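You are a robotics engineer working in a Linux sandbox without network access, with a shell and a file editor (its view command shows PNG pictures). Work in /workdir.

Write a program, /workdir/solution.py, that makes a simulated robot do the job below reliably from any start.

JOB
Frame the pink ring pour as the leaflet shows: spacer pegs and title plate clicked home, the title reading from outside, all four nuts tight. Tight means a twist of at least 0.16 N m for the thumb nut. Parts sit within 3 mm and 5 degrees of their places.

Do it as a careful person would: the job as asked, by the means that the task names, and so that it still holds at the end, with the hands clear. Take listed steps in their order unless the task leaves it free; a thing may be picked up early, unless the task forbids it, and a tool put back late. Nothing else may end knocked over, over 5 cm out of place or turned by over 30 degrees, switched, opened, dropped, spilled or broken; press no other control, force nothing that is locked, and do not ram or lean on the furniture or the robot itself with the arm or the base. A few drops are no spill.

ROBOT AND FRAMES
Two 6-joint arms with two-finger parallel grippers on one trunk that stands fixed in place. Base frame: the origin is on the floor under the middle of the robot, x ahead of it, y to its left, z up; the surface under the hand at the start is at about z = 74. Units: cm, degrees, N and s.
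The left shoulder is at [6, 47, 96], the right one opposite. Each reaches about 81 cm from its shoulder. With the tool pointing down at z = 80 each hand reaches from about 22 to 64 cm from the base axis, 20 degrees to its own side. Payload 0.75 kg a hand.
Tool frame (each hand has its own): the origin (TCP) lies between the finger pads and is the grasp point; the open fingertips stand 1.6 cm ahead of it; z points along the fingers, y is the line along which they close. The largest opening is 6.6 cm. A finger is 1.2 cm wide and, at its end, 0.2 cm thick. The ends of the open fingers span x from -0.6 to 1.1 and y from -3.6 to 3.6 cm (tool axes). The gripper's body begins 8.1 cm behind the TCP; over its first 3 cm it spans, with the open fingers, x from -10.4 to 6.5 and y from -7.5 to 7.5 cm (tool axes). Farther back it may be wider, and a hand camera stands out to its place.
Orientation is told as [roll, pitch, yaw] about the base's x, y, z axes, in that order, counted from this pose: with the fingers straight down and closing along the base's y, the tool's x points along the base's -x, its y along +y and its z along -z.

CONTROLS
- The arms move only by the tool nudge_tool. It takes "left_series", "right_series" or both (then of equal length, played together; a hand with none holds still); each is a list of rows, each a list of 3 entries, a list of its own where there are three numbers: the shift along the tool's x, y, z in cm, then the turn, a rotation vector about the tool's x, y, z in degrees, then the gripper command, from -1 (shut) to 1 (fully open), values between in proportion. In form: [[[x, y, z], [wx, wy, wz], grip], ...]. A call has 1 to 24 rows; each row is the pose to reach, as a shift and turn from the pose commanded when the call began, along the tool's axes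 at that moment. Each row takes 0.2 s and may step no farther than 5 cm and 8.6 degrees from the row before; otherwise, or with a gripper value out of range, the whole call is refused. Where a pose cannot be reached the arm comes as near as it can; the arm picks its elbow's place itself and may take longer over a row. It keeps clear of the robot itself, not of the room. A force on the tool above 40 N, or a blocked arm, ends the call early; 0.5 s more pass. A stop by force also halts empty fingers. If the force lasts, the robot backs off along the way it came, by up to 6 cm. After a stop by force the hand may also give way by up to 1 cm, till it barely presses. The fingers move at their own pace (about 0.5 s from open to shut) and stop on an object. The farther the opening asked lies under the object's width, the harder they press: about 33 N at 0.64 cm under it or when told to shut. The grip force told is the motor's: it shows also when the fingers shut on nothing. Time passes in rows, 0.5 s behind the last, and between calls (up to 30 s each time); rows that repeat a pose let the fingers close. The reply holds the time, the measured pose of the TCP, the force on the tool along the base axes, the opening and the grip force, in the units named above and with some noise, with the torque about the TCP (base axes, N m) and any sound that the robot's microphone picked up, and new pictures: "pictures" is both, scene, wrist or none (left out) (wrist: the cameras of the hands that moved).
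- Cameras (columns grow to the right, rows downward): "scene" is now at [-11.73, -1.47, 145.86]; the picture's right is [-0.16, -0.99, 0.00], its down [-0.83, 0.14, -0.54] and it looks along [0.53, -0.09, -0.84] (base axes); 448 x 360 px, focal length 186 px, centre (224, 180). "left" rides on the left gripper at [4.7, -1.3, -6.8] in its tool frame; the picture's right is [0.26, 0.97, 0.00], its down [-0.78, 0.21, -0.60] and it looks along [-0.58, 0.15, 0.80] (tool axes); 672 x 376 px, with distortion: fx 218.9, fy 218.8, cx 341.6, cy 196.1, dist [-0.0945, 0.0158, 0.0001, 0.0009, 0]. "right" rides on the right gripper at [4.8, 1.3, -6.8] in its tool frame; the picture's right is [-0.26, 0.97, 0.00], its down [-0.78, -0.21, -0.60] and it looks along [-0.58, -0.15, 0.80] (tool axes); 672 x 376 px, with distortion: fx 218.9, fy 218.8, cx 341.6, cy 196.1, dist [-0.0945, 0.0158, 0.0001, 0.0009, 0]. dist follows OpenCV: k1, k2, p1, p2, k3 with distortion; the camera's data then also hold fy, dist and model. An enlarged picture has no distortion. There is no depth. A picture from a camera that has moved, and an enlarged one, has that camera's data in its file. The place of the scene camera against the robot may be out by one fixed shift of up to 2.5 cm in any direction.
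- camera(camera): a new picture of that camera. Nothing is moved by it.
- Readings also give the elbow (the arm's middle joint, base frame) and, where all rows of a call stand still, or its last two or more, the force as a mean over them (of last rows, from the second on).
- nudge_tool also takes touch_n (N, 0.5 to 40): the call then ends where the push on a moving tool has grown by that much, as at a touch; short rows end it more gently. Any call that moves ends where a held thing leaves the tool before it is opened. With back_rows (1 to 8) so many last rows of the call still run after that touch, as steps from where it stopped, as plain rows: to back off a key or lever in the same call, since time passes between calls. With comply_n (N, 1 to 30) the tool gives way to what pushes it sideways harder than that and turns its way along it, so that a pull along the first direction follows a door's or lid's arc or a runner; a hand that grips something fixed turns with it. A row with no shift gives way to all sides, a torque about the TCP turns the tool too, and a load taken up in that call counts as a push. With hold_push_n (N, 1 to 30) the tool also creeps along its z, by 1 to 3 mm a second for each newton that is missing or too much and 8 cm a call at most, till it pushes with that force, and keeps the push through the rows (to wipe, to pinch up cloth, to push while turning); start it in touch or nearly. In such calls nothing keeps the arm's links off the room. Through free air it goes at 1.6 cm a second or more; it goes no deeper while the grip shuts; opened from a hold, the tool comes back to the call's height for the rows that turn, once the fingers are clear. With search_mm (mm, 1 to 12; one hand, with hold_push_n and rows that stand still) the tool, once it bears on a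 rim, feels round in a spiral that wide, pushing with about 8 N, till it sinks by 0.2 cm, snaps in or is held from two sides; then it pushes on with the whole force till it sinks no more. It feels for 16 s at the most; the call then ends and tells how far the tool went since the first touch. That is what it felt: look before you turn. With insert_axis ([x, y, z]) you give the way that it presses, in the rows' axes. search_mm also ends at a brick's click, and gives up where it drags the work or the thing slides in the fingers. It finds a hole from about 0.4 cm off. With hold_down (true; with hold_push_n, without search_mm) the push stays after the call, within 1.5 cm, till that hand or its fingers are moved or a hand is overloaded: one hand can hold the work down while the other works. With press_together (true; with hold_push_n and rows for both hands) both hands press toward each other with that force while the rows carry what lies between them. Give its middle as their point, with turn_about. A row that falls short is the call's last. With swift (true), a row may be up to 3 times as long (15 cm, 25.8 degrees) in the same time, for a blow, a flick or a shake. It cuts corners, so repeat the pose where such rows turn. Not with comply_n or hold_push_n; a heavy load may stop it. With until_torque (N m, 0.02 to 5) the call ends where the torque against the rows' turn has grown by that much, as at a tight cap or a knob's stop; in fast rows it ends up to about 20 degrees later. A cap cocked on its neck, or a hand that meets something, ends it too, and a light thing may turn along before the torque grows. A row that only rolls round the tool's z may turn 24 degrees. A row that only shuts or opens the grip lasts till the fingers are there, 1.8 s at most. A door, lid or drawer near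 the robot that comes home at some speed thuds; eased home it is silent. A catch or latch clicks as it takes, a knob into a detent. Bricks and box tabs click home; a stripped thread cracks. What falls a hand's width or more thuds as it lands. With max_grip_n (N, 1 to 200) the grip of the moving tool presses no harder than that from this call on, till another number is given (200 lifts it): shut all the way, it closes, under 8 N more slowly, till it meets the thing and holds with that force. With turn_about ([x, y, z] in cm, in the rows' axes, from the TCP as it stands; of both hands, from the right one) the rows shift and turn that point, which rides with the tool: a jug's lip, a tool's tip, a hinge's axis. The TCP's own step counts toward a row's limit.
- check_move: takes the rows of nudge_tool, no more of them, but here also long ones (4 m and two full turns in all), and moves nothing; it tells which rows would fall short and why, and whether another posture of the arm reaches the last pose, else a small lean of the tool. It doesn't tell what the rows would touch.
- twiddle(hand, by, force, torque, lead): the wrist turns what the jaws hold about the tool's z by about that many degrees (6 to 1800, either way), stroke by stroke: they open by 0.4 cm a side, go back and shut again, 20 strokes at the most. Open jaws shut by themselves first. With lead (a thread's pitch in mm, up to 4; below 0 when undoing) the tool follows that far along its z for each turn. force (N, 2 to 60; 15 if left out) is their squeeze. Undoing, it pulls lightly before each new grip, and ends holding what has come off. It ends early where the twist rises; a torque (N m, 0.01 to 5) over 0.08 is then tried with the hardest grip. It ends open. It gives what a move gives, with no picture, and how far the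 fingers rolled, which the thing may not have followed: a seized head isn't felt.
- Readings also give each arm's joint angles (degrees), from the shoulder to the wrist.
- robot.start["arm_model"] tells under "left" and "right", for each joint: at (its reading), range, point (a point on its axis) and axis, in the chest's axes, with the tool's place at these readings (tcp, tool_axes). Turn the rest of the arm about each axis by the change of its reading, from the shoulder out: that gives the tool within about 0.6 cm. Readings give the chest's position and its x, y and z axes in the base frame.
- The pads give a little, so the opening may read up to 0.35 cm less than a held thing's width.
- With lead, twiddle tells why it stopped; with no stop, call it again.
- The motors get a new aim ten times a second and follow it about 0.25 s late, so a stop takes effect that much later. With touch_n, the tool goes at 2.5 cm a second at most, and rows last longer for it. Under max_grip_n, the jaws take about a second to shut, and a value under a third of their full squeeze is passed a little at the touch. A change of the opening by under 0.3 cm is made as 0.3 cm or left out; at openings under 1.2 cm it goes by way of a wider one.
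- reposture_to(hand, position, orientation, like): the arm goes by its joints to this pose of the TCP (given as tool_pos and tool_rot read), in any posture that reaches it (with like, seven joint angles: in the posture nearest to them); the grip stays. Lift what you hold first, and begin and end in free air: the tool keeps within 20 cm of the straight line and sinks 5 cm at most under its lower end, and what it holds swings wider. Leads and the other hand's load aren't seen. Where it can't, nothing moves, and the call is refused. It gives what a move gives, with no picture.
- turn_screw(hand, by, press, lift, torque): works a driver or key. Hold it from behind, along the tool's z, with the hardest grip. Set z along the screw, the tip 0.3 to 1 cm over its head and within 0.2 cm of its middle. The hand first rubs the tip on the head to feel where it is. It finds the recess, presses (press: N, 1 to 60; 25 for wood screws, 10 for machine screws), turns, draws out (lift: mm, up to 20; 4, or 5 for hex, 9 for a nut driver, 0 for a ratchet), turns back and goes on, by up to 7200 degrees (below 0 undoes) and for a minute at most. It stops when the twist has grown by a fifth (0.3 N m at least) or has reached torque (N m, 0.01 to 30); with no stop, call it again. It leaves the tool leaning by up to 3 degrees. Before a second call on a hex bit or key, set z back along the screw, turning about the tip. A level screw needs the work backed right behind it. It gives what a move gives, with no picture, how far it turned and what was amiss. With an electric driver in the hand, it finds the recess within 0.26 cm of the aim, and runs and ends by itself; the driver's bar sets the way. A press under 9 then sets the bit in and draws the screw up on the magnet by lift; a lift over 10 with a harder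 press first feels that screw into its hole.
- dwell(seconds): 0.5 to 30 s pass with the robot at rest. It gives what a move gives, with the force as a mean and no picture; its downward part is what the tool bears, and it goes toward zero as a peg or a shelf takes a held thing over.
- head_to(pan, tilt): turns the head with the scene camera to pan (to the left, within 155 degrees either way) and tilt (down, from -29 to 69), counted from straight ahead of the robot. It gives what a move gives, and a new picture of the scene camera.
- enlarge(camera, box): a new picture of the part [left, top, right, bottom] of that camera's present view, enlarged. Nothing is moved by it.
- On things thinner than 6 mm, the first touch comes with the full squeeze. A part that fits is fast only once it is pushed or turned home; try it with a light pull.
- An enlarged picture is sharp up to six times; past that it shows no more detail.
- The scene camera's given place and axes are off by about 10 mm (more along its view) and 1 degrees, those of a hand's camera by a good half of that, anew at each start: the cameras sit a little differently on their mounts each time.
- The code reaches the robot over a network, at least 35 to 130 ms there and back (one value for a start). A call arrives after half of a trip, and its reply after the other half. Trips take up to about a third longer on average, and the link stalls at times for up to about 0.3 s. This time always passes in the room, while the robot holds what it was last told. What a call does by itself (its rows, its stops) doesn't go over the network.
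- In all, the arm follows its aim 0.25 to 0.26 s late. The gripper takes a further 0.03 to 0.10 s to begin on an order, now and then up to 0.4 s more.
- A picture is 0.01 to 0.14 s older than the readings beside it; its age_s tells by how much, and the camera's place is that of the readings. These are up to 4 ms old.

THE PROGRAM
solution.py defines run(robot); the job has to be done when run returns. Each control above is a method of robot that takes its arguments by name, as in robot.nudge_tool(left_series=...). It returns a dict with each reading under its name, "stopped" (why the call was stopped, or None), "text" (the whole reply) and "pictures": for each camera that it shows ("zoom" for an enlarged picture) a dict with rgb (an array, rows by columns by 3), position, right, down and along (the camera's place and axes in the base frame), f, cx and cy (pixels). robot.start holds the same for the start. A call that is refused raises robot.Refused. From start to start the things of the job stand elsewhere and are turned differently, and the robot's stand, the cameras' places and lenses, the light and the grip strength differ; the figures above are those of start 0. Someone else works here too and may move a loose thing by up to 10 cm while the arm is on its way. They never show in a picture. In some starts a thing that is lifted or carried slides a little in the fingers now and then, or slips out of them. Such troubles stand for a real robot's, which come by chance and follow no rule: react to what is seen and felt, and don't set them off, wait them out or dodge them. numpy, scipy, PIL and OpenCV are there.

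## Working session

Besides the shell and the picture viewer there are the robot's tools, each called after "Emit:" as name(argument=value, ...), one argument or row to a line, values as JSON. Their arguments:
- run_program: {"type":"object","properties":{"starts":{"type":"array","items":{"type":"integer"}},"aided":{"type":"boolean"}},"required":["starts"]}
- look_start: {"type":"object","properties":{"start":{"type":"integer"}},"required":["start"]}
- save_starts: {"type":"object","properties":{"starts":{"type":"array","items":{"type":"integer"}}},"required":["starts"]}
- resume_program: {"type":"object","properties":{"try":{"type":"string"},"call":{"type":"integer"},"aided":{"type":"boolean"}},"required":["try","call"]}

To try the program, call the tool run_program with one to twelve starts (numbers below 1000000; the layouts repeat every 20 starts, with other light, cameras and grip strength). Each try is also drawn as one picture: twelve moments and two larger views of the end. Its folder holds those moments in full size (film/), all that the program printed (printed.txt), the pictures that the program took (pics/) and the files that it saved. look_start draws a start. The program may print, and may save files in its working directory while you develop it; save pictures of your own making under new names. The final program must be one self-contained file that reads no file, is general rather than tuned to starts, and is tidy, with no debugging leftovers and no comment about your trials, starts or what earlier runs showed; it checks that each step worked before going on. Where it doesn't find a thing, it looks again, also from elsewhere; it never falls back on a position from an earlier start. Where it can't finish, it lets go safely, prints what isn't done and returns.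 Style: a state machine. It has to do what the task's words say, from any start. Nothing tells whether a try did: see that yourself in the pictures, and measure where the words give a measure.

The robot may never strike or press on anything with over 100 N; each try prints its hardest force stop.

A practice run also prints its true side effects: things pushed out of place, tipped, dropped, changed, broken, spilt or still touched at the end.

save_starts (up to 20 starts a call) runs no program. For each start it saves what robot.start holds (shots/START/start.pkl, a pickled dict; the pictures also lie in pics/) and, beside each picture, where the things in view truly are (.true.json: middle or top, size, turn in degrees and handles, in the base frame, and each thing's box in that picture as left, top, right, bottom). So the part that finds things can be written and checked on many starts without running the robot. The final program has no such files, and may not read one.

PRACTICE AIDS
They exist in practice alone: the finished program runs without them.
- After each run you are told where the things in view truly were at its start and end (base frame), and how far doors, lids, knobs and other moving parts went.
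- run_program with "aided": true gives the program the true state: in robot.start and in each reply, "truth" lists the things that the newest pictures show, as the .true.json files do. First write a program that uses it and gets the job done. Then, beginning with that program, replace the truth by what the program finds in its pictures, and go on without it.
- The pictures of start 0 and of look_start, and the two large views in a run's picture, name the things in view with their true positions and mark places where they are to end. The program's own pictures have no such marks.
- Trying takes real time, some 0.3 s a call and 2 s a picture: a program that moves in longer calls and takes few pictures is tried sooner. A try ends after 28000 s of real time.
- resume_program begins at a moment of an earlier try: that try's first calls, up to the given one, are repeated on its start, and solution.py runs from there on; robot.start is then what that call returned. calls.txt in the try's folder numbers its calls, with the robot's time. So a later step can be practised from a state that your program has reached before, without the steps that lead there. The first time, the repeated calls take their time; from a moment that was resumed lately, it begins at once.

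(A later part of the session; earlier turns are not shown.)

```bash
cd /workdir; wc -l src/*.py; cat src/a_geometry.py src/c_arm.py
```

```text
   121 src/a_geometry.py
   296 src/b_vision.py
   327 src/c_arm.py
   124 src/d_shapes.py
   179 src/dev.py
   107 src/e_survey.py
   138 src/f_finding.py
   153 src/g_bench.py
   261 src/h_hands.py
   120 src/i_turning.py
   240 src/j_fitting.py
   247 src/k_job.py
  2313 total
"""Frame the pink ring pour as the leaflet shows.

Lengths are in cm and angles in degrees. Poses are 4 x 4 matrices in the base frame.
"""
import re
from contextlib import contextmanager

import cv2
import numpy as np
from scipy.optimize import least_squares
from scipy.spatial import ConvexHull
from scipy.spatial.transform import Rotation


class Setback(Exception):
    """A step did not work out. The state machine lets go, looks again and retries."""


# ---------------------------------------------------------------------------- geometry

UP = np.array([0.0, 0.0, 1.0])
TOOL_DOWN = np.diag([-1.0, 1.0, -1.0])


def pose(R=None, p=(0, 0, 0)):
    T = np.eye(4)
    T[:3, 3] = p
    if R is not None:
        T[:3, :3] = R
    return T


def shift(x=0.0, y=0.0, z=0.0):
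    return pose(None, (x, y, z))


def inverse(T):
    return pose(T[:3, :3].T, -T[:3, :3].T @ T[:3, 3])


def apply(T, points):
    return np.asarray(points, float) @ T[:3, :3].T + T[:3, 3]


def unit(v):
    return v / np.maximum(np.linalg.norm(v, axis=-1, keepdims=True), 1e-9)


def turn(vector):
    return Rotation.from_rotvec(np.array(vector, float), degrees=True).as_matrix()


def turn_of(T):
    return Rotation.from_matrix(T[:3, :3]).as_rotvec(degrees=True)


def twist(x):
    """The pose made of a shift x[:3] and a rotation vector x[3:]."""
    return pose(turn(x[3:]), x[:3])


def twist_of(T):
    return np.r_[T[:3, 3], turn_of(T)]


def rot_y(angle):
    c, s = np.cos(np.radians(angle)), np.sin(np.radians(angle))
    return np.array([[c, 0, s], [0, 1, 0], [-s, 0, c]])


def rot_z(angle):
    c, s = np.cos(np.radians(angle)), np.sin(np.radians(angle))
    return np.array([[c, -s, 0], [s, c, 0], [0, 0, 1]])


def heading(v):
    return np.degrees(np.arctan2(v[1], v[0]))


def yaw_of(T):
    return heading(T[:3, 0])


def tilt_of(T):
    return np.degrees(np.arccos(np.clip(T[2, 2], -1, 1)))


def wrap(angle, period=360):
    return (angle + period / 2) % period - period / 2


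def flat(x, y, z, yaw=0.0):
    return pose(rot_z(yaw), (x, y, z))


def levelled(T, z):
    return flat(T[0, 3], T[1, 3], z, yaw_of(T))


def lean(azimuth, angle):
    """The rotation that swings a downward direction by `angle` toward `azimuth`."""
    return turn(rot_z(azimuth) @ [0, -angle, 0])


def distance(A, B):
    """How far apart two poses are, seen from above."""
    return float(np.hypot(*(A[:2, 3] - B[:2, 3])))


def angle_between(A, B):
    return np.degrees(np.arccos(np.clip(((A[:3, :3] * B[:3, :3]).sum() - 1) / 2, -1, 1)))


def near(A, B, length, angle):
    return distance(A, B) < length and angle_between(A, B) < angle


def between(A, B, share):
    return pose(A[:3, :3] @ turn(share * turn_of(inverse(A) @ B)), A[:3, 3] + share * (B[:3, 3] - A[:3, 3]))


# ---------------------------------------------------------------------------- arms

LIMITS = np.array([[-170, 170], [-100, 67], [21, 174], [-170, 170], [-100, 122], [-170, 170]])
FRICTION = np.array([0.21, 0.72, 0.33, 0.08, 0.08, 0.18])
STIFFNESS = np.array([350.0, 370, 350, 90, 100, 90])  # N cm for each degree
UPPER_ARM, FOREARM, HAND = np.array([6.0, 0, 30]), 30.0, 20.0
MOUNTS = {"left": twist([4.755, -1.262, -6.769, -31.163, -23.97, 72.403]),
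          "right": twist([4.755, 1.244, -6.756, -25.679, -33.346, 100.768])}
WIDEST = 6.6
TIP = np.array([0.25, 0.0, 1.6])
FINGER = np.array([(x, y, z) for z, xs, ys in ((1.65, (-0.3, 0.85), (0, 0.2)), (-4.0, (-2.5, 2.5), (0.5, 2.5)),
                                                (-5.5, (-2.9, 2.9), (0.65, 2.8)), (-7.3, (-2.1, 2.1), (0.7, 2.8)))
                   for x in xs for y in ys])
SLIDE = Box((-2.1, -7.6, -10.2), (2.1, 7.6, -7.3))
HOUSING = Box((-10.5, -3.5, -24), (7, 3.5, -6.5))
MOTOR = np.array([(-10.4, 0, -10.3), (-10.4, 0, -16.3)])  # the second point: with the hand drawn back


def hand_solids(width):
    return [Hull((FINGER + [0, width / 2, 0]) * [1, side, 1]) for side in (-1, 1)] + [SLIDE]


def hand_points(width):
    """Points on the hand's surface: its fingers, their slide, the camera and the motor."""
    points = []
    for z in (1.6, 1.1, 0.5, -0.2, -1, -1.8, -2.6, -3.3, -4):
        share = (1.65 - z) / 5.65
        for x in np.linspace(-0.3 - 2.2 * share, 0.85 + 1.65 * share, 3 + int(4 * share)):
            points += [(x, side * (width / 2 + y), z) for side in (-1, 1) for y in (0.5 * share, 0.2 + 2.3 * share)]
    for xs, ys, z in (((-2.1, 0, 2.1), np.linspace(-7.6, 7.6, 13), -7.3), ((4, 5.2, 6.5), np.linspace(-3, 3, 6), -6.5),
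                      ((-10.4, -8, -6), (-2, 0, 2), -10.3)):
        points += [(x, y, z) for x in xs for y in ys]
    return np.array(points)


def holding(point, spin=0.0, tilt=0.0):
    """The tool pose that has its fingertips round a point, leaning about the line along which they close."""
    R = rot_z(spin) @ rot_y(-tilt) @ TOOL_DOWN
    return pose(R, point - R @ TIP)


class Arm:
    """One arm, moved in true poses: its joints' zero errors, sag and friction are made up for."""

    def __init__(self, robot, name):
        self.robot, self.name, self.side = robot, name, 1 if name == "right" else -1
        self.shoulder = np.array([6.0, -47.0 * self.side, 96.0])
        self.offsets, self.mount = np.zeros(6), MOUNTS[name]
        self.play, self.trim, self.brace = np.zeros((3, 6))
        self.grip, self.aim, self.synced, self.heard = 1.0, None, False, []
        self._read(robot.start)
        self.goal = self.tool()

    # kinematics

    def _chain(self, q):
        swing = rot_z(self.side * q[0])
        elbow = self.shoulder + swing @ rot_y(q[1]) @ UPPER_ARM
        forearm = swing @ rot_y(q[1] + q[2])
        roll = forearm @ rot_z(self.side * q[3])
        return elbow, elbow + FOREARM * forearm[:, 2], forearm, roll, roll @ rot_y(q[4]) @ rot_z(self.side * q[5])

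    def forward(self, q):
        _, wrist, _, _, R = self._chain(q)
        return pose(R, wrist + HAND * R[:, 2])

    def backward(self, T, flipped=False):
        """The joints for a tool pose. Beyond its reach the arm points at the pose, stretched out."""
        wrist = T[:3, 3] - HAND * T[:3, 2] - self.shoulder
        upper, crook = np.linalg.norm(UPPER_ARM), np.arctan2(UPPER_ARM[0], UPPER_ARM[2])
        bend = np.arccos(np.clip((wrist @ wrist - upper ** 2 - FOREARM ** 2) / (2 * upper * FOREARM), -1, 1))
        lift = (np.arctan2(np.hypot(wrist[0], wrist[1]), wrist[2]) - crook
                - np.arctan2(FOREARM * np.sin(bend), upper + FOREARM * np.cos(bend)))
        lift, elbow = np.degrees([lift, bend + crook])
        M, f = (rot_z(heading(wrist)) @ rot_y(lift + elbow)).T @ T[:3, :3], -1 if flipped else 1
        return np.array([self.side * heading(wrist), lift, elbow, self.side * heading(f * M[:2, 2]),
                         f * tilt_of(M), self.side * heading([-f * M[2, 0], f * M[2, 1]])])

    def joints_for(self, T):
        return self.backward(T) - self.offsets

    def slack(self, T):
        """How many degrees the joint nearest its limit has left at a true pose; below 0 it is out of reach."""
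        true = self.backward(T)
        q = true - self.offsets
        x, _, z = apply(T, MOTOR).min(0)
        off_body = 8 * min(T[0, 3] - 10 * T[0, 2] - 24, max(x - 21, z - 87.5))
        return min((q - LIMITS[:, 0]).min(), (LIMITS[:, 1] - q).min(), true[2] - LIMITS[2, 0], q[4] - 12, off_body)

    def strain(self, T):
        """How awkward a pose is for this arm."""
        slack = self.slack(T)
        return np.inf if slack < 4 else max(25 - slack, 0) / 10 + (self.backward(T)[5] / 120) ** 2

    def stretch(self, T):
        """A cost for working far from the shoulder."""
        return max(np.hypot(*(T[:3, 3] - HAND * T[:3, 2] - self.shoulder)[:2]) - 52, 0) / 4

    def _sag(self, q):
        elbow, wrist, forearm, roll, R = self._chain(q)

        def load(arm, axis):
            return np.cross(arm, -UP) @ axis / 30

        pitch, hand, camera = forearm[:, 1], 10 * R[:, 2], 5 * R[:, 0]
        return np.array([0, 0.54 + load(0.9 * (elbow - self.shoulder), pitch),
                         0.2 + load(0.45 * (wrist - elbow) + 0.5 * hand, pitch),
                         load(1.4 * hand - 0.3 * camera, self.side * forearm[:, 2]),
                         load(0.4 * hand - 0.5 * camera, roll[:, 1]) - 0.06, load(0.5 * camera, self.side * R[:, 2])])

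    # readings

    def _read(self, reply):
        name = self.name
        R = Rotation.from_euler("xyz", reply[name + "_tool_rot"], degrees=True).as_matrix() @ TOOL_DOWN
        self.joints = self.backward(pose(R, reply[name + "_tool_pos"]))
        self.width, self.force = reply[name + "_width"], np.array(reply[name + "_contact_force"])
        self.stopped, self.text = reply.get("stopped"), reply.get("text", "")
        self.heard += re.findall(r"heard: (.*)", self.text)

    def call(self, control, **arguments):
        reply = getattr(self.robot, control)(**arguments)
        self._read(reply)
        return reply

    def tool(self):
        return self.forward(self.joints + self.offsets)

    def place_camera(self, picture):
        """Give a picture of this hand its true camera pose, and the fingers that stand in its view."""
        picture.joints = self.backward(picture.told @ inverse(MOUNTS[self.name]))
        picture.tool = self.forward(picture.joints + self.offsets)
        picture.camera = picture.tool @ self.mount
        picture.blockers = [(hand_solids(picture.width), picture.tool)]
        return picture

    def _picture(self, data):
        picture = Picture(data)
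        picture.width = self.width
        return self.place_camera(picture)

    def look(self):
        return self._picture(self.robot.camera(camera=self.name)["pictures"][self.name])

    def look_closer(self, wide, point, size):
        """An enlarged picture that shows about `size` cm around a point of the present view `wide`."""
        rows, columns = wide.rgb.shape[:2]
        half = np.clip(size / 2 * wide.focal[0] / np.linalg.norm(point - wide.camera[:3, 3]), 32, rows / 2)
        half = np.array([half * 1.3, half])
        centre = np.clip(wide.pixels(point), half, [columns, rows] - half)
        box = [int(v) for v in np.r_[centre - half, centre + half]]
        return self._picture(self.robot.enlarge(camera=self.name, box=box)["pictures"]["zoom"])

    # motion

    def _command(self, q):
        return self.forward(q - self._sag(q) + FRICTION * self.play + self.trim + self.brace)

    def resync(self):
        """In free air: give the motors an aim whose value is known, at the place where the arm is."""
        self.trim[:], self.brace[:], self.goal = 0, 0, self.tool()
        self.aim = self._command(self.joints)
        angles = Rotation.from_matrix(self.aim[:3, :3] @ TOOL_DOWN).as_euler("xyz", degrees=True)
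        self.call("reposture_to", hand=self.name, position=self.aim[:3, 3].tolist(), orientation=angles.tolist(),
                  like=np.insert(self.joints, 2, 0).tolist())
        self.synced = True

    def lose_aim(self):
        """After a stop the robot aims at about the pose that it reads."""
        self.trim[:], self.play[:], self.brace[:] = 0, 0, 0
        self.goal, self.aim, self.synced = self.tool(), self.forward(self.joints), False

    def _check(self):
        if self.stopped or "out of reach" in self.text:
            self.lose_aim()
            raise Setback(f"the {self.name} arm was stopped: {self.stopped or 'out of reach'}")

    def send(self, aims):
        """Play a list of commanded poses."""
        steps = []
        for aim in aims:
            last = steps[-1] if steps else self.aim
            change = twist_of(inverse(last) @ aim)
            n = int(max(np.linalg.norm(change[:3]) / 4.8, np.linalg.norm(change[3:]) / 8.3)) + 1
            steps += [between(last, aim, (i + 1) / n) for i in range(n)]
        for first in range(0, len(steps), 24):
            batch = steps[first:first + 24]
            changes = [twist_of(inverse(self.aim) @ aim) for aim in batch]
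            rows = [[change[:3].tolist(), change[3:].tolist(), self.grip] for change in changes]
            self.call("nudge_tool", **{self.name + "_series": rows})
            self.aim = batch[-1]
            self._check()

    def follow(self, path, rest=0, wobbles=None):
        """Go through a list of true poses, one for each row, and stay at the last for `rest` more rows."""
        aims, before = [], self.joints_for(self.goal)
        for i, T in enumerate(path):
            q = self.joints_for(T)
            self.play = np.clip(self.play + (q - before) / 0.15, -1, 1)
            aims.append(self._command(q + wobbles[i] if wobbles else q))
            before = q
        self.goal = path[-1]
        self.send(aims + aims[-1:] * rest)

    def line(self, goal, step=2.5, swing=6.0):
        change = twist_of(inverse(self.goal) @ goal)
        n = int(max(np.linalg.norm(change[:3]) / step, np.linalg.norm(change[3:]) / swing)) + 1
        return [between(self.goal, goal, (i + 1) / n) for i in range(n)]

    def move(self, goal, step=2.5, rest=0):
        """Go straight to a true pose."""
        self.follow(self.line(goal, step), rest)

    def _slopes(self, point):
        """How a point of the tool moves, in cm for each degree of each joint."""
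        q = self.joints + self.offsets
        here = apply(self.forward(q), point)
        return np.stack([apply(self.forward(q + 0.1 * axis), point) - here for axis in np.eye(6)], 1) / 0.1

    def _steer(self, point, miss, spin):
        """Trim the aim against a miss of a point of the tool. It uses the wrist, which barely sticks."""
        slopes, change = self._slopes(point), np.zeros(6)
        error = self.joints_for(self.goal)[0] - self.joints[0]
        change[0] = error * (abs(error) > 0.25)
        change[3:5] = np.linalg.lstsq(slopes[:, 3:5], miss - slopes @ change, rcond=0.2)[0]
        spin -= turn_of(self.forward(self.joints + self.offsets + change) @ inverse(self.tool()))[2]
        change[5] = self.side * spin / min(self.goal[2, 2], -0.5)
        self.play = np.where(abs(change) > 0.08, np.sign(change), self.play)
        self.trim = np.clip(self.trim + 0.8 * change, -2.5, 2.5)

    def line_up(self, goal, point=TIP, axis=UP, tolerance=0.06, spin_tolerance=1.5):
        """Come down an axis to a pose in small steps, steering a point of the tool. Tells how far above it ended.

        The arm never goes back up, so the friction in its big joints keeps its direction.
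        """
        lift = (apply(self.goal, point) - apply(goal, point)) @ axis
        for _ in range(10):
            miss = apply(goal, point) - apply(self.tool(), point)
            above, spin = -miss @ axis, turn_of(goal @ inverse(self.tool()))[2]
            miss += above * axis
            on_line = np.linalg.norm(miss) < tolerance and abs(spin) < spin_tolerance
            if (on_line and above < 0.12) or lift < -0.8:
                break
            if above > 0.12:
                lift -= min(above, max(0.3, above / 2))
            if not on_line:
                self._steer(point, miss, spin)
            self.follow([shift(*lift * axis) @ goal], rest=2)
        return (apply(self.tool(), point) - apply(goal, point)) @ axis

    def relax(self):
        """Aim the big joints at where they are, so that they do not creep on."""
        self.trim += self.joints_for(self.goal) - self.joints
        self.trim[:3], self.play[:3], self.goal = 0, 0, self.tool()
        self.follow([self.goal])

    def shift_by_wrist(self, point, miss):
        self._steer(point, miss, 0)
        self.follow([self.goal], rest=1)

    def rub(self, radius, sink):
        """Sink slowly while the wrist rubs the fingertips to and fro, along the lines of a seven-pointed star."""
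        slopes = np.linalg.pinv(self._slopes(TIP)[:2, 3:5], 0.2)
        star = [np.zeros(2)] + [rot_z(154 * k)[:2, 0] * radius for k in range(7)] + [np.zeros(2)]
        offsets = [a + share * (b - a) for a, b in zip(star, star[1:]) for share in (0.4, 0.8, 1)]
        wobbles = [np.r_[0, 0, 0, slopes @ offset, 2 * radius * np.sin(np.pi * (i + 1) / 4)]
                   for i, offset in enumerate(offsets)]
        self.follow([shift(z=-sink * (i + 1) / 24) @ self.goal for i in range(24)], wobbles=wobbles)

    def roll_to(self, angle, pace=23.0, **options):
        """Turn the hand about its own axis, toward an angle of the last joint. Tells whether the torque ended that."""
        angle = np.clip(angle - self.side * self.joints[5], -24 * pace, 24 * pace)
        angles = np.linspace(0, angle, int(np.ceil(abs(angle) / pace - 1e-6)) + 1).tolist()[1:] or [0.0]
        self.call("nudge_tool", **{self.name + "_series": [[[0, 0, 0], [0, 0, a], self.grip] for a in angles]}, **options)
        self.aim, self.goal = (T @ flat(0, 0, 0, angles[-1]) for T in (self.aim, self.goal))
        if "torque" in (self.stopped or ""):
            self.lose_aim()
            return True
        self._check()
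        return False

    def push(self, force, point=TIP, rest=2):
        """Wind the joints up so that a point of the tool pushes with a force (base axes) without tilting the hand."""
        before, after = self.brace, np.degrees(self._slopes(point)).T @ force / STIFFNESS
        aims, rows = [], int(abs(after - before).max() / 0.5) + 1
        for share in np.linspace(0, 1, rows + 1)[1:]:
            self.brace = before + share * (after - before)
            aims.append(self._command(self.joints_for(self.goal)))
        self.send(aims + aims[-1:] * rest)

    def travel(self, goal, height, rest=0, step=3.5):
        """Rise to `height`, swing round the shoulder to above the goal, and come down to it."""
        start = self.goal
        top = max(height, min(start[2, 3], goal[2, 3]))
        a, b = (shift(z=max(top - T[2, 3], 0)) @ T for T in (start, goal))
        qa, qb = self.backward(a), self.backward(b)
        n = int(max(np.linalg.norm(a[:3, 3] - b[:3, 3]) / step, abs(qa - qb).max() / (2.1 * step))) + 2
        path = self.line(a, 0.8 * step)
        for share in np.linspace(0, 1, n + 1)[1:]:
            T = self.forward(qa + share * (qb - qa))
            T[2, 3] = max(T[2, 3], a[2, 3] + share * (b[2, 3] - a[2, 3]))
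            path.append(T)
        n = int(np.linalg.norm(b[:3, 3] - goal[:3, 3]) / (0.7 * step)) + 1
        path += [between(b, goal, (i + 1) / n) for i in range(n)]
        self.trim[:] = 0
        self.follow(path, rest)

    def set_opening(self, width):
        """The fingers go to this opening during the next move."""
        self.grip = float(np.clip(2 * width / WIDEST - 1, -1, 1))

    def open_to(self, width):
        self.set_opening(width)
        self.send([self.aim] * 2)

    def withdraw(self, way=5.5):
        """Draw the fingers straight back, into free air."""
        self.move(self.goal @ shift(z=-way), 1.2, rest=3)
        if not self.synced:
            self.resync()

    def park(self):
        goal = pose(rot_z(10 * self.side) @ TOOL_DOWN, self.shoulder + [20, 0, 6])
        if distance(self.goal, goal) > 1:
            self.travel(goal, 96, step=4.5)
```

```bash
cd /workdir; cat src/d_shapes.py src/g_bench.py
```

```text
# ---------------------------------------------------------------------------- the kit
# Origins: the frame back's top face, a peg's disc top, a nut's top, the plate's face, a rail's and the picture's foot.

BACK_HEIGHT, STUD_TOP, STUD_AT, GROMMET_AT, RAIL_HEIGHT = 1.1, 3.8, 9.8, 4.25, 2.8
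CORNERS = np.array([(-1, -1), (-1, 1), (1, 1), (1, -1)])
SLAB = [Box((-11, -11, -0.88), (11, 11, 0), DARK, 0.4)]
STUDS = ([Cone(corner * STUD_AT, (0, 3.5), 0.285, BLUISH, 8, (False, False)) for corner in CORNERS]
         + [Cone(corner * STUD_AT, STUD_TOP, 0.2, None, 8) for corner in CORNERS])
GROMMETS = ([Cone(corner * GROMMET_AT, 0, 0.76, LIGHT, 16) for corner in CORNERS]
            + [Cone(corner * GROMMET_AT, 0, 0.37, DARK, 12) for corner in CORNERS])
BACK = SLAB + STUDS + GROMMETS
PEG = [Cone((0, 0), (-0.8, 0), 1.3, LIGHT, 40), Cone((0, 0), (0, 0.3), 0.7, None, 12, (True, False), 0),
       Cone((0, 0), (0.3, 1.1), (0.7, 0.2), None, 14, (False, True), 0.2)]
NUT = [Cone((0, 0), (-1.2, -0.1), 0.99, WARM, 32, (True, False), 0.15), Cone((0, 0), 0, 0.935, None, 32),
       Cone((0, 0), 0, 0.333, DARK, 16)]
PLATE = [Box((-0.79, -2.9, -0.49), (0.79, 2.9, 0), WARM, 0.2)]
TITLE = np.array([[mark == "#" for mark in row] for row in (
    "########...##..###...##...#######.......#######....######...###....##..########.......###....######.",
    "##.....##..##..####..##..##.....#.......##....##.###....###.###....##..##....##......#.##........##.",
    "########...##..#..##.##..##...####......########.##......##.###....##..########........##.......##..",
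    "##...###...##..#...####..##.....##......##.......###....###.###....##..##..###.........##......##...",
    "##.....##..##..#....###...########......##.........#######...#######...##....##......######...##....")], np.float32)
PAINTING = [Box((-7.6, -7.6, 0), (7.6, 7.6, 1.8), None, 0.4)]


def rail_shape(low, high):
    """A rail whose half laps lie between these heights."""
    return ([Box((-8.56, -1.2, 0), (8.56, 1.2, RAIL_HEIGHT), WARM, 0.4),
             Box((-11, -1.2, low), (-8.56, 1.2, high), WARM, 0.25), Box((8.56, -1.2, low), (11, 1.2, high), WARM, 0.25)]
            + [Cone((end * STUD_AT, 0), high, 0.44, DARK, 12) for end in (-1, 1)])


LOWER_RAIL, UPPER_RAIL = rail_shape(0, 1.37), rail_shape(1.43, RAIL_HEIGHT)
PLATE_HOLES = [Cone((side * 1.8, 0), RAIL_HEIGHT, 0.3, DARK, 12) for side in (-1, 1)]


# The work board, about the middle of the frame's place on it: its top, the racks for the small parts, the bars
# that carry the picture, the table, and the room that the leaflet behind it takes up.
BOARD = [Box((-18.5, -38, -0.6), (15, 38, 0), None, 1.0, False)]
RACKS = [Box((-11.5, 14.3, 0), (-8.9, 32.7, 0.9), WARM), Box((-16.2, -2.6, 0), (-14.8, 2.6, 0.7), WARM)]
BARS = [Box((-4.2, y - 0.6, 0), (10, y + 0.6, 2.4), WARM) for y in (20.5, 26.5)]
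TABLE = [Box((-20, -90, -5), (60, 90, -0.6))]
LEAFLET = [Box((17 + 0.7 * z, -45, z), (60, 45, z + 3)) for z in range(0, 24, 3)]


class Kind:
    """A sort of part: its looks, how it may lie, and how the fingers may hold it.

    `half` is half its length and width, `rest` the height of its origin when it stands on level ground, `turns`
    are the turns that leave it unchanged, and `tilts` the ways it may lean. Each hold is a cost, the width between
    the fingers and a tool pose in the part's axes; the fingers open `spare` wider than that. `mounting` are the
    holds by which it can be put on the frame. `lying` and `held` are the freedoms of its fits.
    """

    def __init__(self, name, shape, half, rest, turns, tilts, holds, spare, lying, held, mounting=None):
        self.name, self.shape, self.rest, self.spare = name, shape, rest, spare
        self.holds, self.mounting, self.lying, self.held = holds, mounting or holds, lying, held
        self.size, self.small = 2 * max(half) + 2.2, max(half) < 4
        xs, ys = (np.linspace(-h, h, 3 + int(h)) for h in half)
        self.footprint = np.array([(x, y, 0.3 - rest) for x in xs for y in ys])
        self.turns = [flat(0, 0, 0, angle) for angle in turns]
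        self.tilts = [np.eye(4)] + [twist([0, 0, 0, *tilt]) for tilt in tilts]


def round_kind(name, shape, radius, rest, tilt, depth, mounting=None):
    tilts = [rot_z(azimuth) @ [tilt, 0, 0] for azimuth in range(0, 360, 60)]
    holds = [((angle / 16) ** 2, 2 * radius, holding((0, 0, abs(angle) / 200 - depth), 0, angle))
             for angle in range(-32, 33, 8)]
    return Kind(name, shape, (radius, radius), rest, range(0, 360, 15), tilts, holds, 1.1,
                (1, 1, 1, 15, 15, 0.1), (0.3, 0.3, 0.3, 5, 5, 0.1), mounting)


def rail_kind(name, shape):
    holds = [(abs(tilt) / 10 + (abs(x) / 4.5) ** 2, 2.4, holding((x, 0, 1.75), 0, tilt))
             for x in (-6, -4.5, -2.5, 0, 2.5, 4.5, 6) for tilt in (-25, -12, 0, 12, 25)]
    return Kind(name, shape, (11, 1.2), 0, (0, 180), [], holds, 0.8,
                (1, 1, 0.03, 0.2, 0.2, 5), (0.3, 0.1, 0.15, 0.4, 1, 1))


def plate_hold(spin, tilt):
    """The fingertips stay above the plate's underside, so that they can push it home."""
    return holding((0, 0, 0.5 * np.sin(np.radians(abs(tilt))) - 0.47), spin, tilt)


NUT_GRIP = pose(TOOL_DOWN, (0, 0, 0.75))
PEGS = round_kind("spacer peg", PEG, 1.3, 1.5, 33, 0.62)
NUTS = round_kind("thumb nut", NUT, 1.0, 1.2, 25, 0.85, [(0, 2.0, NUT_GRIP)])
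PLATES = Kind("title plate", PLATE, (0.8, 2.9), 1.1, (0,), [(0, roll, 0) for roll in (-55, -30, 30, 55)],
              [((tilt / 16) ** 2, 1.58, plate_hold(spin, tilt)) for spin in (-90, 90) for tilt in range(-32, 33, 8)]
              + [(1.5 + (tilt / 20) ** 2, 5.8, plate_hold(spin, tilt)) for spin in (0, 180) for tilt in range(-48, 49, 8)],
              0.8, (1, 1, 1, 15, 15, 10), (0.3, 0.3, 0.3, 5, 5, 3))
DRILLED_RAILS, LOWER_RAILS = rail_kind("drilled rail", LOWER_RAIL), rail_kind("lower rail", LOWER_RAIL)
UPPER_RAILS = rail_kind("upper rail", UPPER_RAIL)
PAINTINGS = Kind("picture", PAINTING, (7.6, 7.6), 0, (0,), [], [], WIDEST, (1, 1, 0.3, 2, 2, 3), (1, 1, 0.5, 4, 2, 3))


class Thing:
    def __init__(self, kind, T):
        self.kind, self.pose = kind, T

    def solid(self):
        return self.kind.shape, self.pose


class Seat:
    """A place on the frame back for a part of some kind."""

    def __init__(self, kind, x, y, z, yaw=0):
        self.kind, self.pose = kind, flat(x, y, z, yaw)

    def outward(self, way):
        return way * unit(self.pose[:3, 3] * [1, 1, 0])


PEG_SEATS = [Seat(PEGS, *corner * GROMMET_AT, 0.8) for corner in CORNERS[::-1]]
PAINTING_SEAT = Seat(PAINTINGS, 0, 0, 0.8)
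LOWER_SEATS = [Seat(DRILLED_RAILS, -STUD_AT, 0, 0, 90), Seat(LOWER_RAILS, STUD_AT, 0, 0, 90)]
UPPER_SEATS = [Seat(UPPER_RAILS, 0, side * STUD_AT, 0) for side in (-1, 1)]
NUT_SEATS = [Seat(NUTS, *corner * STUD_AT, RAIL_HEIGHT + 1.2) for corner in CORNERS]
PLATE_SEAT = Seat(PLATES, -STUD_AT, 0, RAIL_HEIGHT + 0.5)
STEPS = [PEG_SEATS, [PAINTING_SEAT], LOWER_SEATS, UPPER_SEATS, NUT_SEATS, [PLATE_SEAT]]  # in the leaflet's order
SEATS = [seat for step in STEPS for seat in step]


# ---------------------------------------------------------------------------- what lies where

PIVOT, SWEEP = (1.4, 1.3), 15.6  # where on the board the frame can be turned, and the radius that this takes


class Bench:
    """What is known of the work board: the frame, which of its seats are filled, and the loose things."""

    def __init__(self, overview, back, seen_back):
        self.overview = overview
        self.home = self.back = self.seen_back = back
        self.filled, self.loose = [], []
        overview.correction = back @ inverse(seen_back)
        self.board = back @ shift(z=-BACK_HEIGHT)
        self._find_board()

    def _fit_board(self, pictures, freedom, least):
        """The board's pose, if it is found, from at least so many guesses round where it was."""
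        fits = []
        for x, y in sorted(np.ndindex(9, 9), key=lambda step: np.hypot(step[0] - 4, step[1] - 4)):
            guess = self.board @ shift(2.5 * (x - 4), 2.5 * (y - 4))
            fits.append(Fit(pictures, BOARD + RACKS, guess, freedom, (16, 12, 8, 5, 3, 2), [(SLAB, self.back)]))
            best = max(fits, key=lambda fit: fit.quality)
            if best.quality > 0.6 and len(fits) >= least:
                return best.pose
        return None

    def _find_board(self):
        """Fit the board. Being wide, it also tells the head camera's slant better than the frame back does."""
        pictures = self._tiles()
        board = self._fit_board(pictures, (3, 3, 1, 2, 2, 3), 1)
        if board is not None:
            guess = slide_to_edges(pictures[1], BACK, board @ levelled(inverse(board) @ self.back, BACK_HEIGHT), 12)
            change = self.back @ inverse(Fit(pictures, BACK, guess, (2, 2, 0.01, 0.01, 0.01, 3)).pose)
            self.board = levelled(change @ board, self.board[2, 3])
            self.overview.correction = change @ self.overview.correction

    def _tiles(self):
        return [self.overview.look(self.board @ shift(z=1), (-21, y - 17), (17, y + 17)) for y in (-31, 0, 31)]

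    def frame(self):
        """The shape of the frame as far as it is built."""
        parts = [SEATS[i] for i in self.filled]
        hidden = PAINTING_SEAT in parts
        return SLAB + STUDS + ([] if hidden else GROMMETS) + [
            solid.placed(seat.pose) for seat in parts if not (hidden and seat.kind is PEGS) for solid in seat.kind.shape]

    def open_seats(self, seats):
        return [seat for seat in seats if SEATS.index(seat) not in self.filled]

    def fill(self, seat):
        self.filled.append(SEATS.index(seat))

    def ground(self):
        return [(BOARD + TABLE, self.board), (SLAB, self.back)]

    def obstacles(self, but=None):
        return ([(RACKS + BARS + LEAFLET, self.board), (self.frame()[len(SLAB):], self.back)]
                + [thing.solid() for thing in self.loose if thing is not but])

    def screens(self, but=None):
        """What may hide a thing from a camera."""
        return [(RACKS, self.board), (self.frame(), self.back)] + [
            thing.solid() for thing in self.loose if thing is not but and not thing.kind.small]

    def station(self, yaw):
        """The frame's pose on the spot where it can be turned."""
        return flat(*apply(self.board, (*PIVOT, BACK_HEIGHT)), yaw)

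    def drawn_out(self, station, azimuth, farthest):
        """The frame's pose when it is drawn from a station in some direction, as far as there is room."""
        rim = np.array([(x, y, -0.7) for x in np.linspace(-11, 11, 23) for y in np.linspace(-11, 11, 23)
                        if max(abs(x), abs(y)) > 10.9])
        poses = [shift(*rot_z(azimuth) @ [way, 0, 0]) @ station for way in range(farthest + 1)]
        others = [(RACKS + BARS, self.board)] + [thing.solid() for thing in self.loose
                                                 if self.sweep_gap(thing.kind, thing.pose) > 0.1]
        rims = np.array([apply(T, rim) for T in poses])
        blocked = (least_gap(rims, others) < 0.9) | (apply(inverse(self.board), rims)[..., 0].min(1) < BOARD[0].low[0])
        return poses[max(np.r_[blocked, True].argmax() - 1, 0)]

    def sweep_gap(self, kind, T):
        return np.hypot(*(apply(T, kind.footprint) - self.station(0)[:3, 3])[:, :2].T).min() - SWEEP

    def free_spots(self, thing):
        """Level places on the board for a thing, clear of the other things and of the turning frame."""
        kind = thing.kind
        yaws = (0,) if len(kind.turns) > 2 else range(0, 360 // len(kind.turns), 45)
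        spots = [self.board @ flat(x, y, kind.rest, yaw)
                 for x in np.arange(-16.4, 9, 2.4) for y in np.arange(-35, 36, 1.5) for yaw in yaws]
        feet = np.array([apply(T, kind.footprint) for T in spots])
        local = apply(inverse(self.board), feet)[..., :2]
        inside = (local > BOARD[0].low[:2] + 0.6) & (local < BOARD[0].high[:2] - 0.6)
        clear = least_gap(feet, self.obstacles(thing) + [(SLAB, self.back), (SLAB, self.home)]) > 1.3
        return [T for T, free in zip(spots, inside.all((1, 2)) & clear) if free and self.sweep_gap(kind, T) > 1]

    def watch(self, arm=None, others=()):
        """Find the frame with the head's camera: first where it was, then farther and farther off.

        Gives the picture, or None if the frame is not to be seen in it.
        """
        picture = self.overview.look(shift(*self.back[:3, 3]), (-16, -17), (20, 17))
        picture.blockers = [(hand_solids(arm.width) + [HOUSING], arm.tool())] if arm else []
        shape, freedom = self.frame(), (1.5, 1.5, 0.02, 0.1, 0.1, 3)
        best = Fit([picture], shape, self.back, freedom, others=others)
        tries = [(0.76, 24, yaw) for yaw in (0, -5, 5, -12, 12)] + [(0.6, 130, yaw) for yaw in range(-42, 43, 7)]
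        for enough, reach, yaw in tries:
            if best.quality < enough:
                guess = slide_to_edges(picture, shape, self.back @ flat(0, 0, 0, yaw), reach, others)
                best = max(best, Fit([picture], shape, guess, freedom, others=others),
                           key=lambda fit: fit.quality * (fit.count > 100))
        if best.quality < 0.55 or best.count <= 100:
            return None
        self.back = self.seen_back = levelled(best.pose, self.home[2, 3])
        return picture

    def locate(self, arm, wide, others=()):
        """Find where the frame is for a hand, in its picture. Gives the head's pictures of it, tied to that view."""
        picture, shape = self.watch(arm, others), self.frame()
        fits = [Fit([wide], shape, guess, (0.3, 0.3, 0.1, 0.3, 0.3, 0.6), others=others)
                for guess in (self.back, slide_to_edges(wide, shape, self.back, 14, others))]
        fits = [fit for fit in fits if fit.quality > 0.45 and near(fit.pose, self.back, 0.6 if picture else 2, 2.5)]
        self.seen_back = max(fits, key=lambda fit: fit.quality).pose if fits else self.back
        if picture is None:
            return []
        picture.camera = self.seen_back @ inverse(self.back) @ picture.camera
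        return [picture]

    def things(self, kind):
        return [thing for thing in self.loose if thing.kind is kind]

    def spot_things(self, pictures):
        """The loose things in some pictures, as far as seats are open for them."""
        built, found = [(self.frame()[len(SLAB):], self.back)], []
        if self.open_seats([PAINTING_SEAT]):
            found += find_painting(pictures, self.board, built)
        if self.open_seats(LOWER_SEATS + UPPER_SEATS):
            found += find_rails(pictures, self.board, [(RACKS, self.board), (self.frame(), self.back)]
                                + [thing.solid() for thing in found])
        hiding = built + [thing.solid() for thing in found]
        found += Map(pictures, self.board, 1.0, hiding).small_things(self.back)
        return [thing for thing in found if any(seat.kind is thing.kind for seat in self.open_seats(SEATS))]

    def survey(self):
        """Find the frame and the board, and list the loose things, with the head's camera."""
        if self.watch() is None:
            raise Setback("the frame is not to be seen")
        pictures = self._tiles()
        board = self._fit_board(pictures, (3, 3, 0.02, 0.1, 0.1, 3), 9)
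        if board is not None:
            self.board = levelled(board, self.board[2, 3])
        self.loose = self.spot_things(pictures)
```

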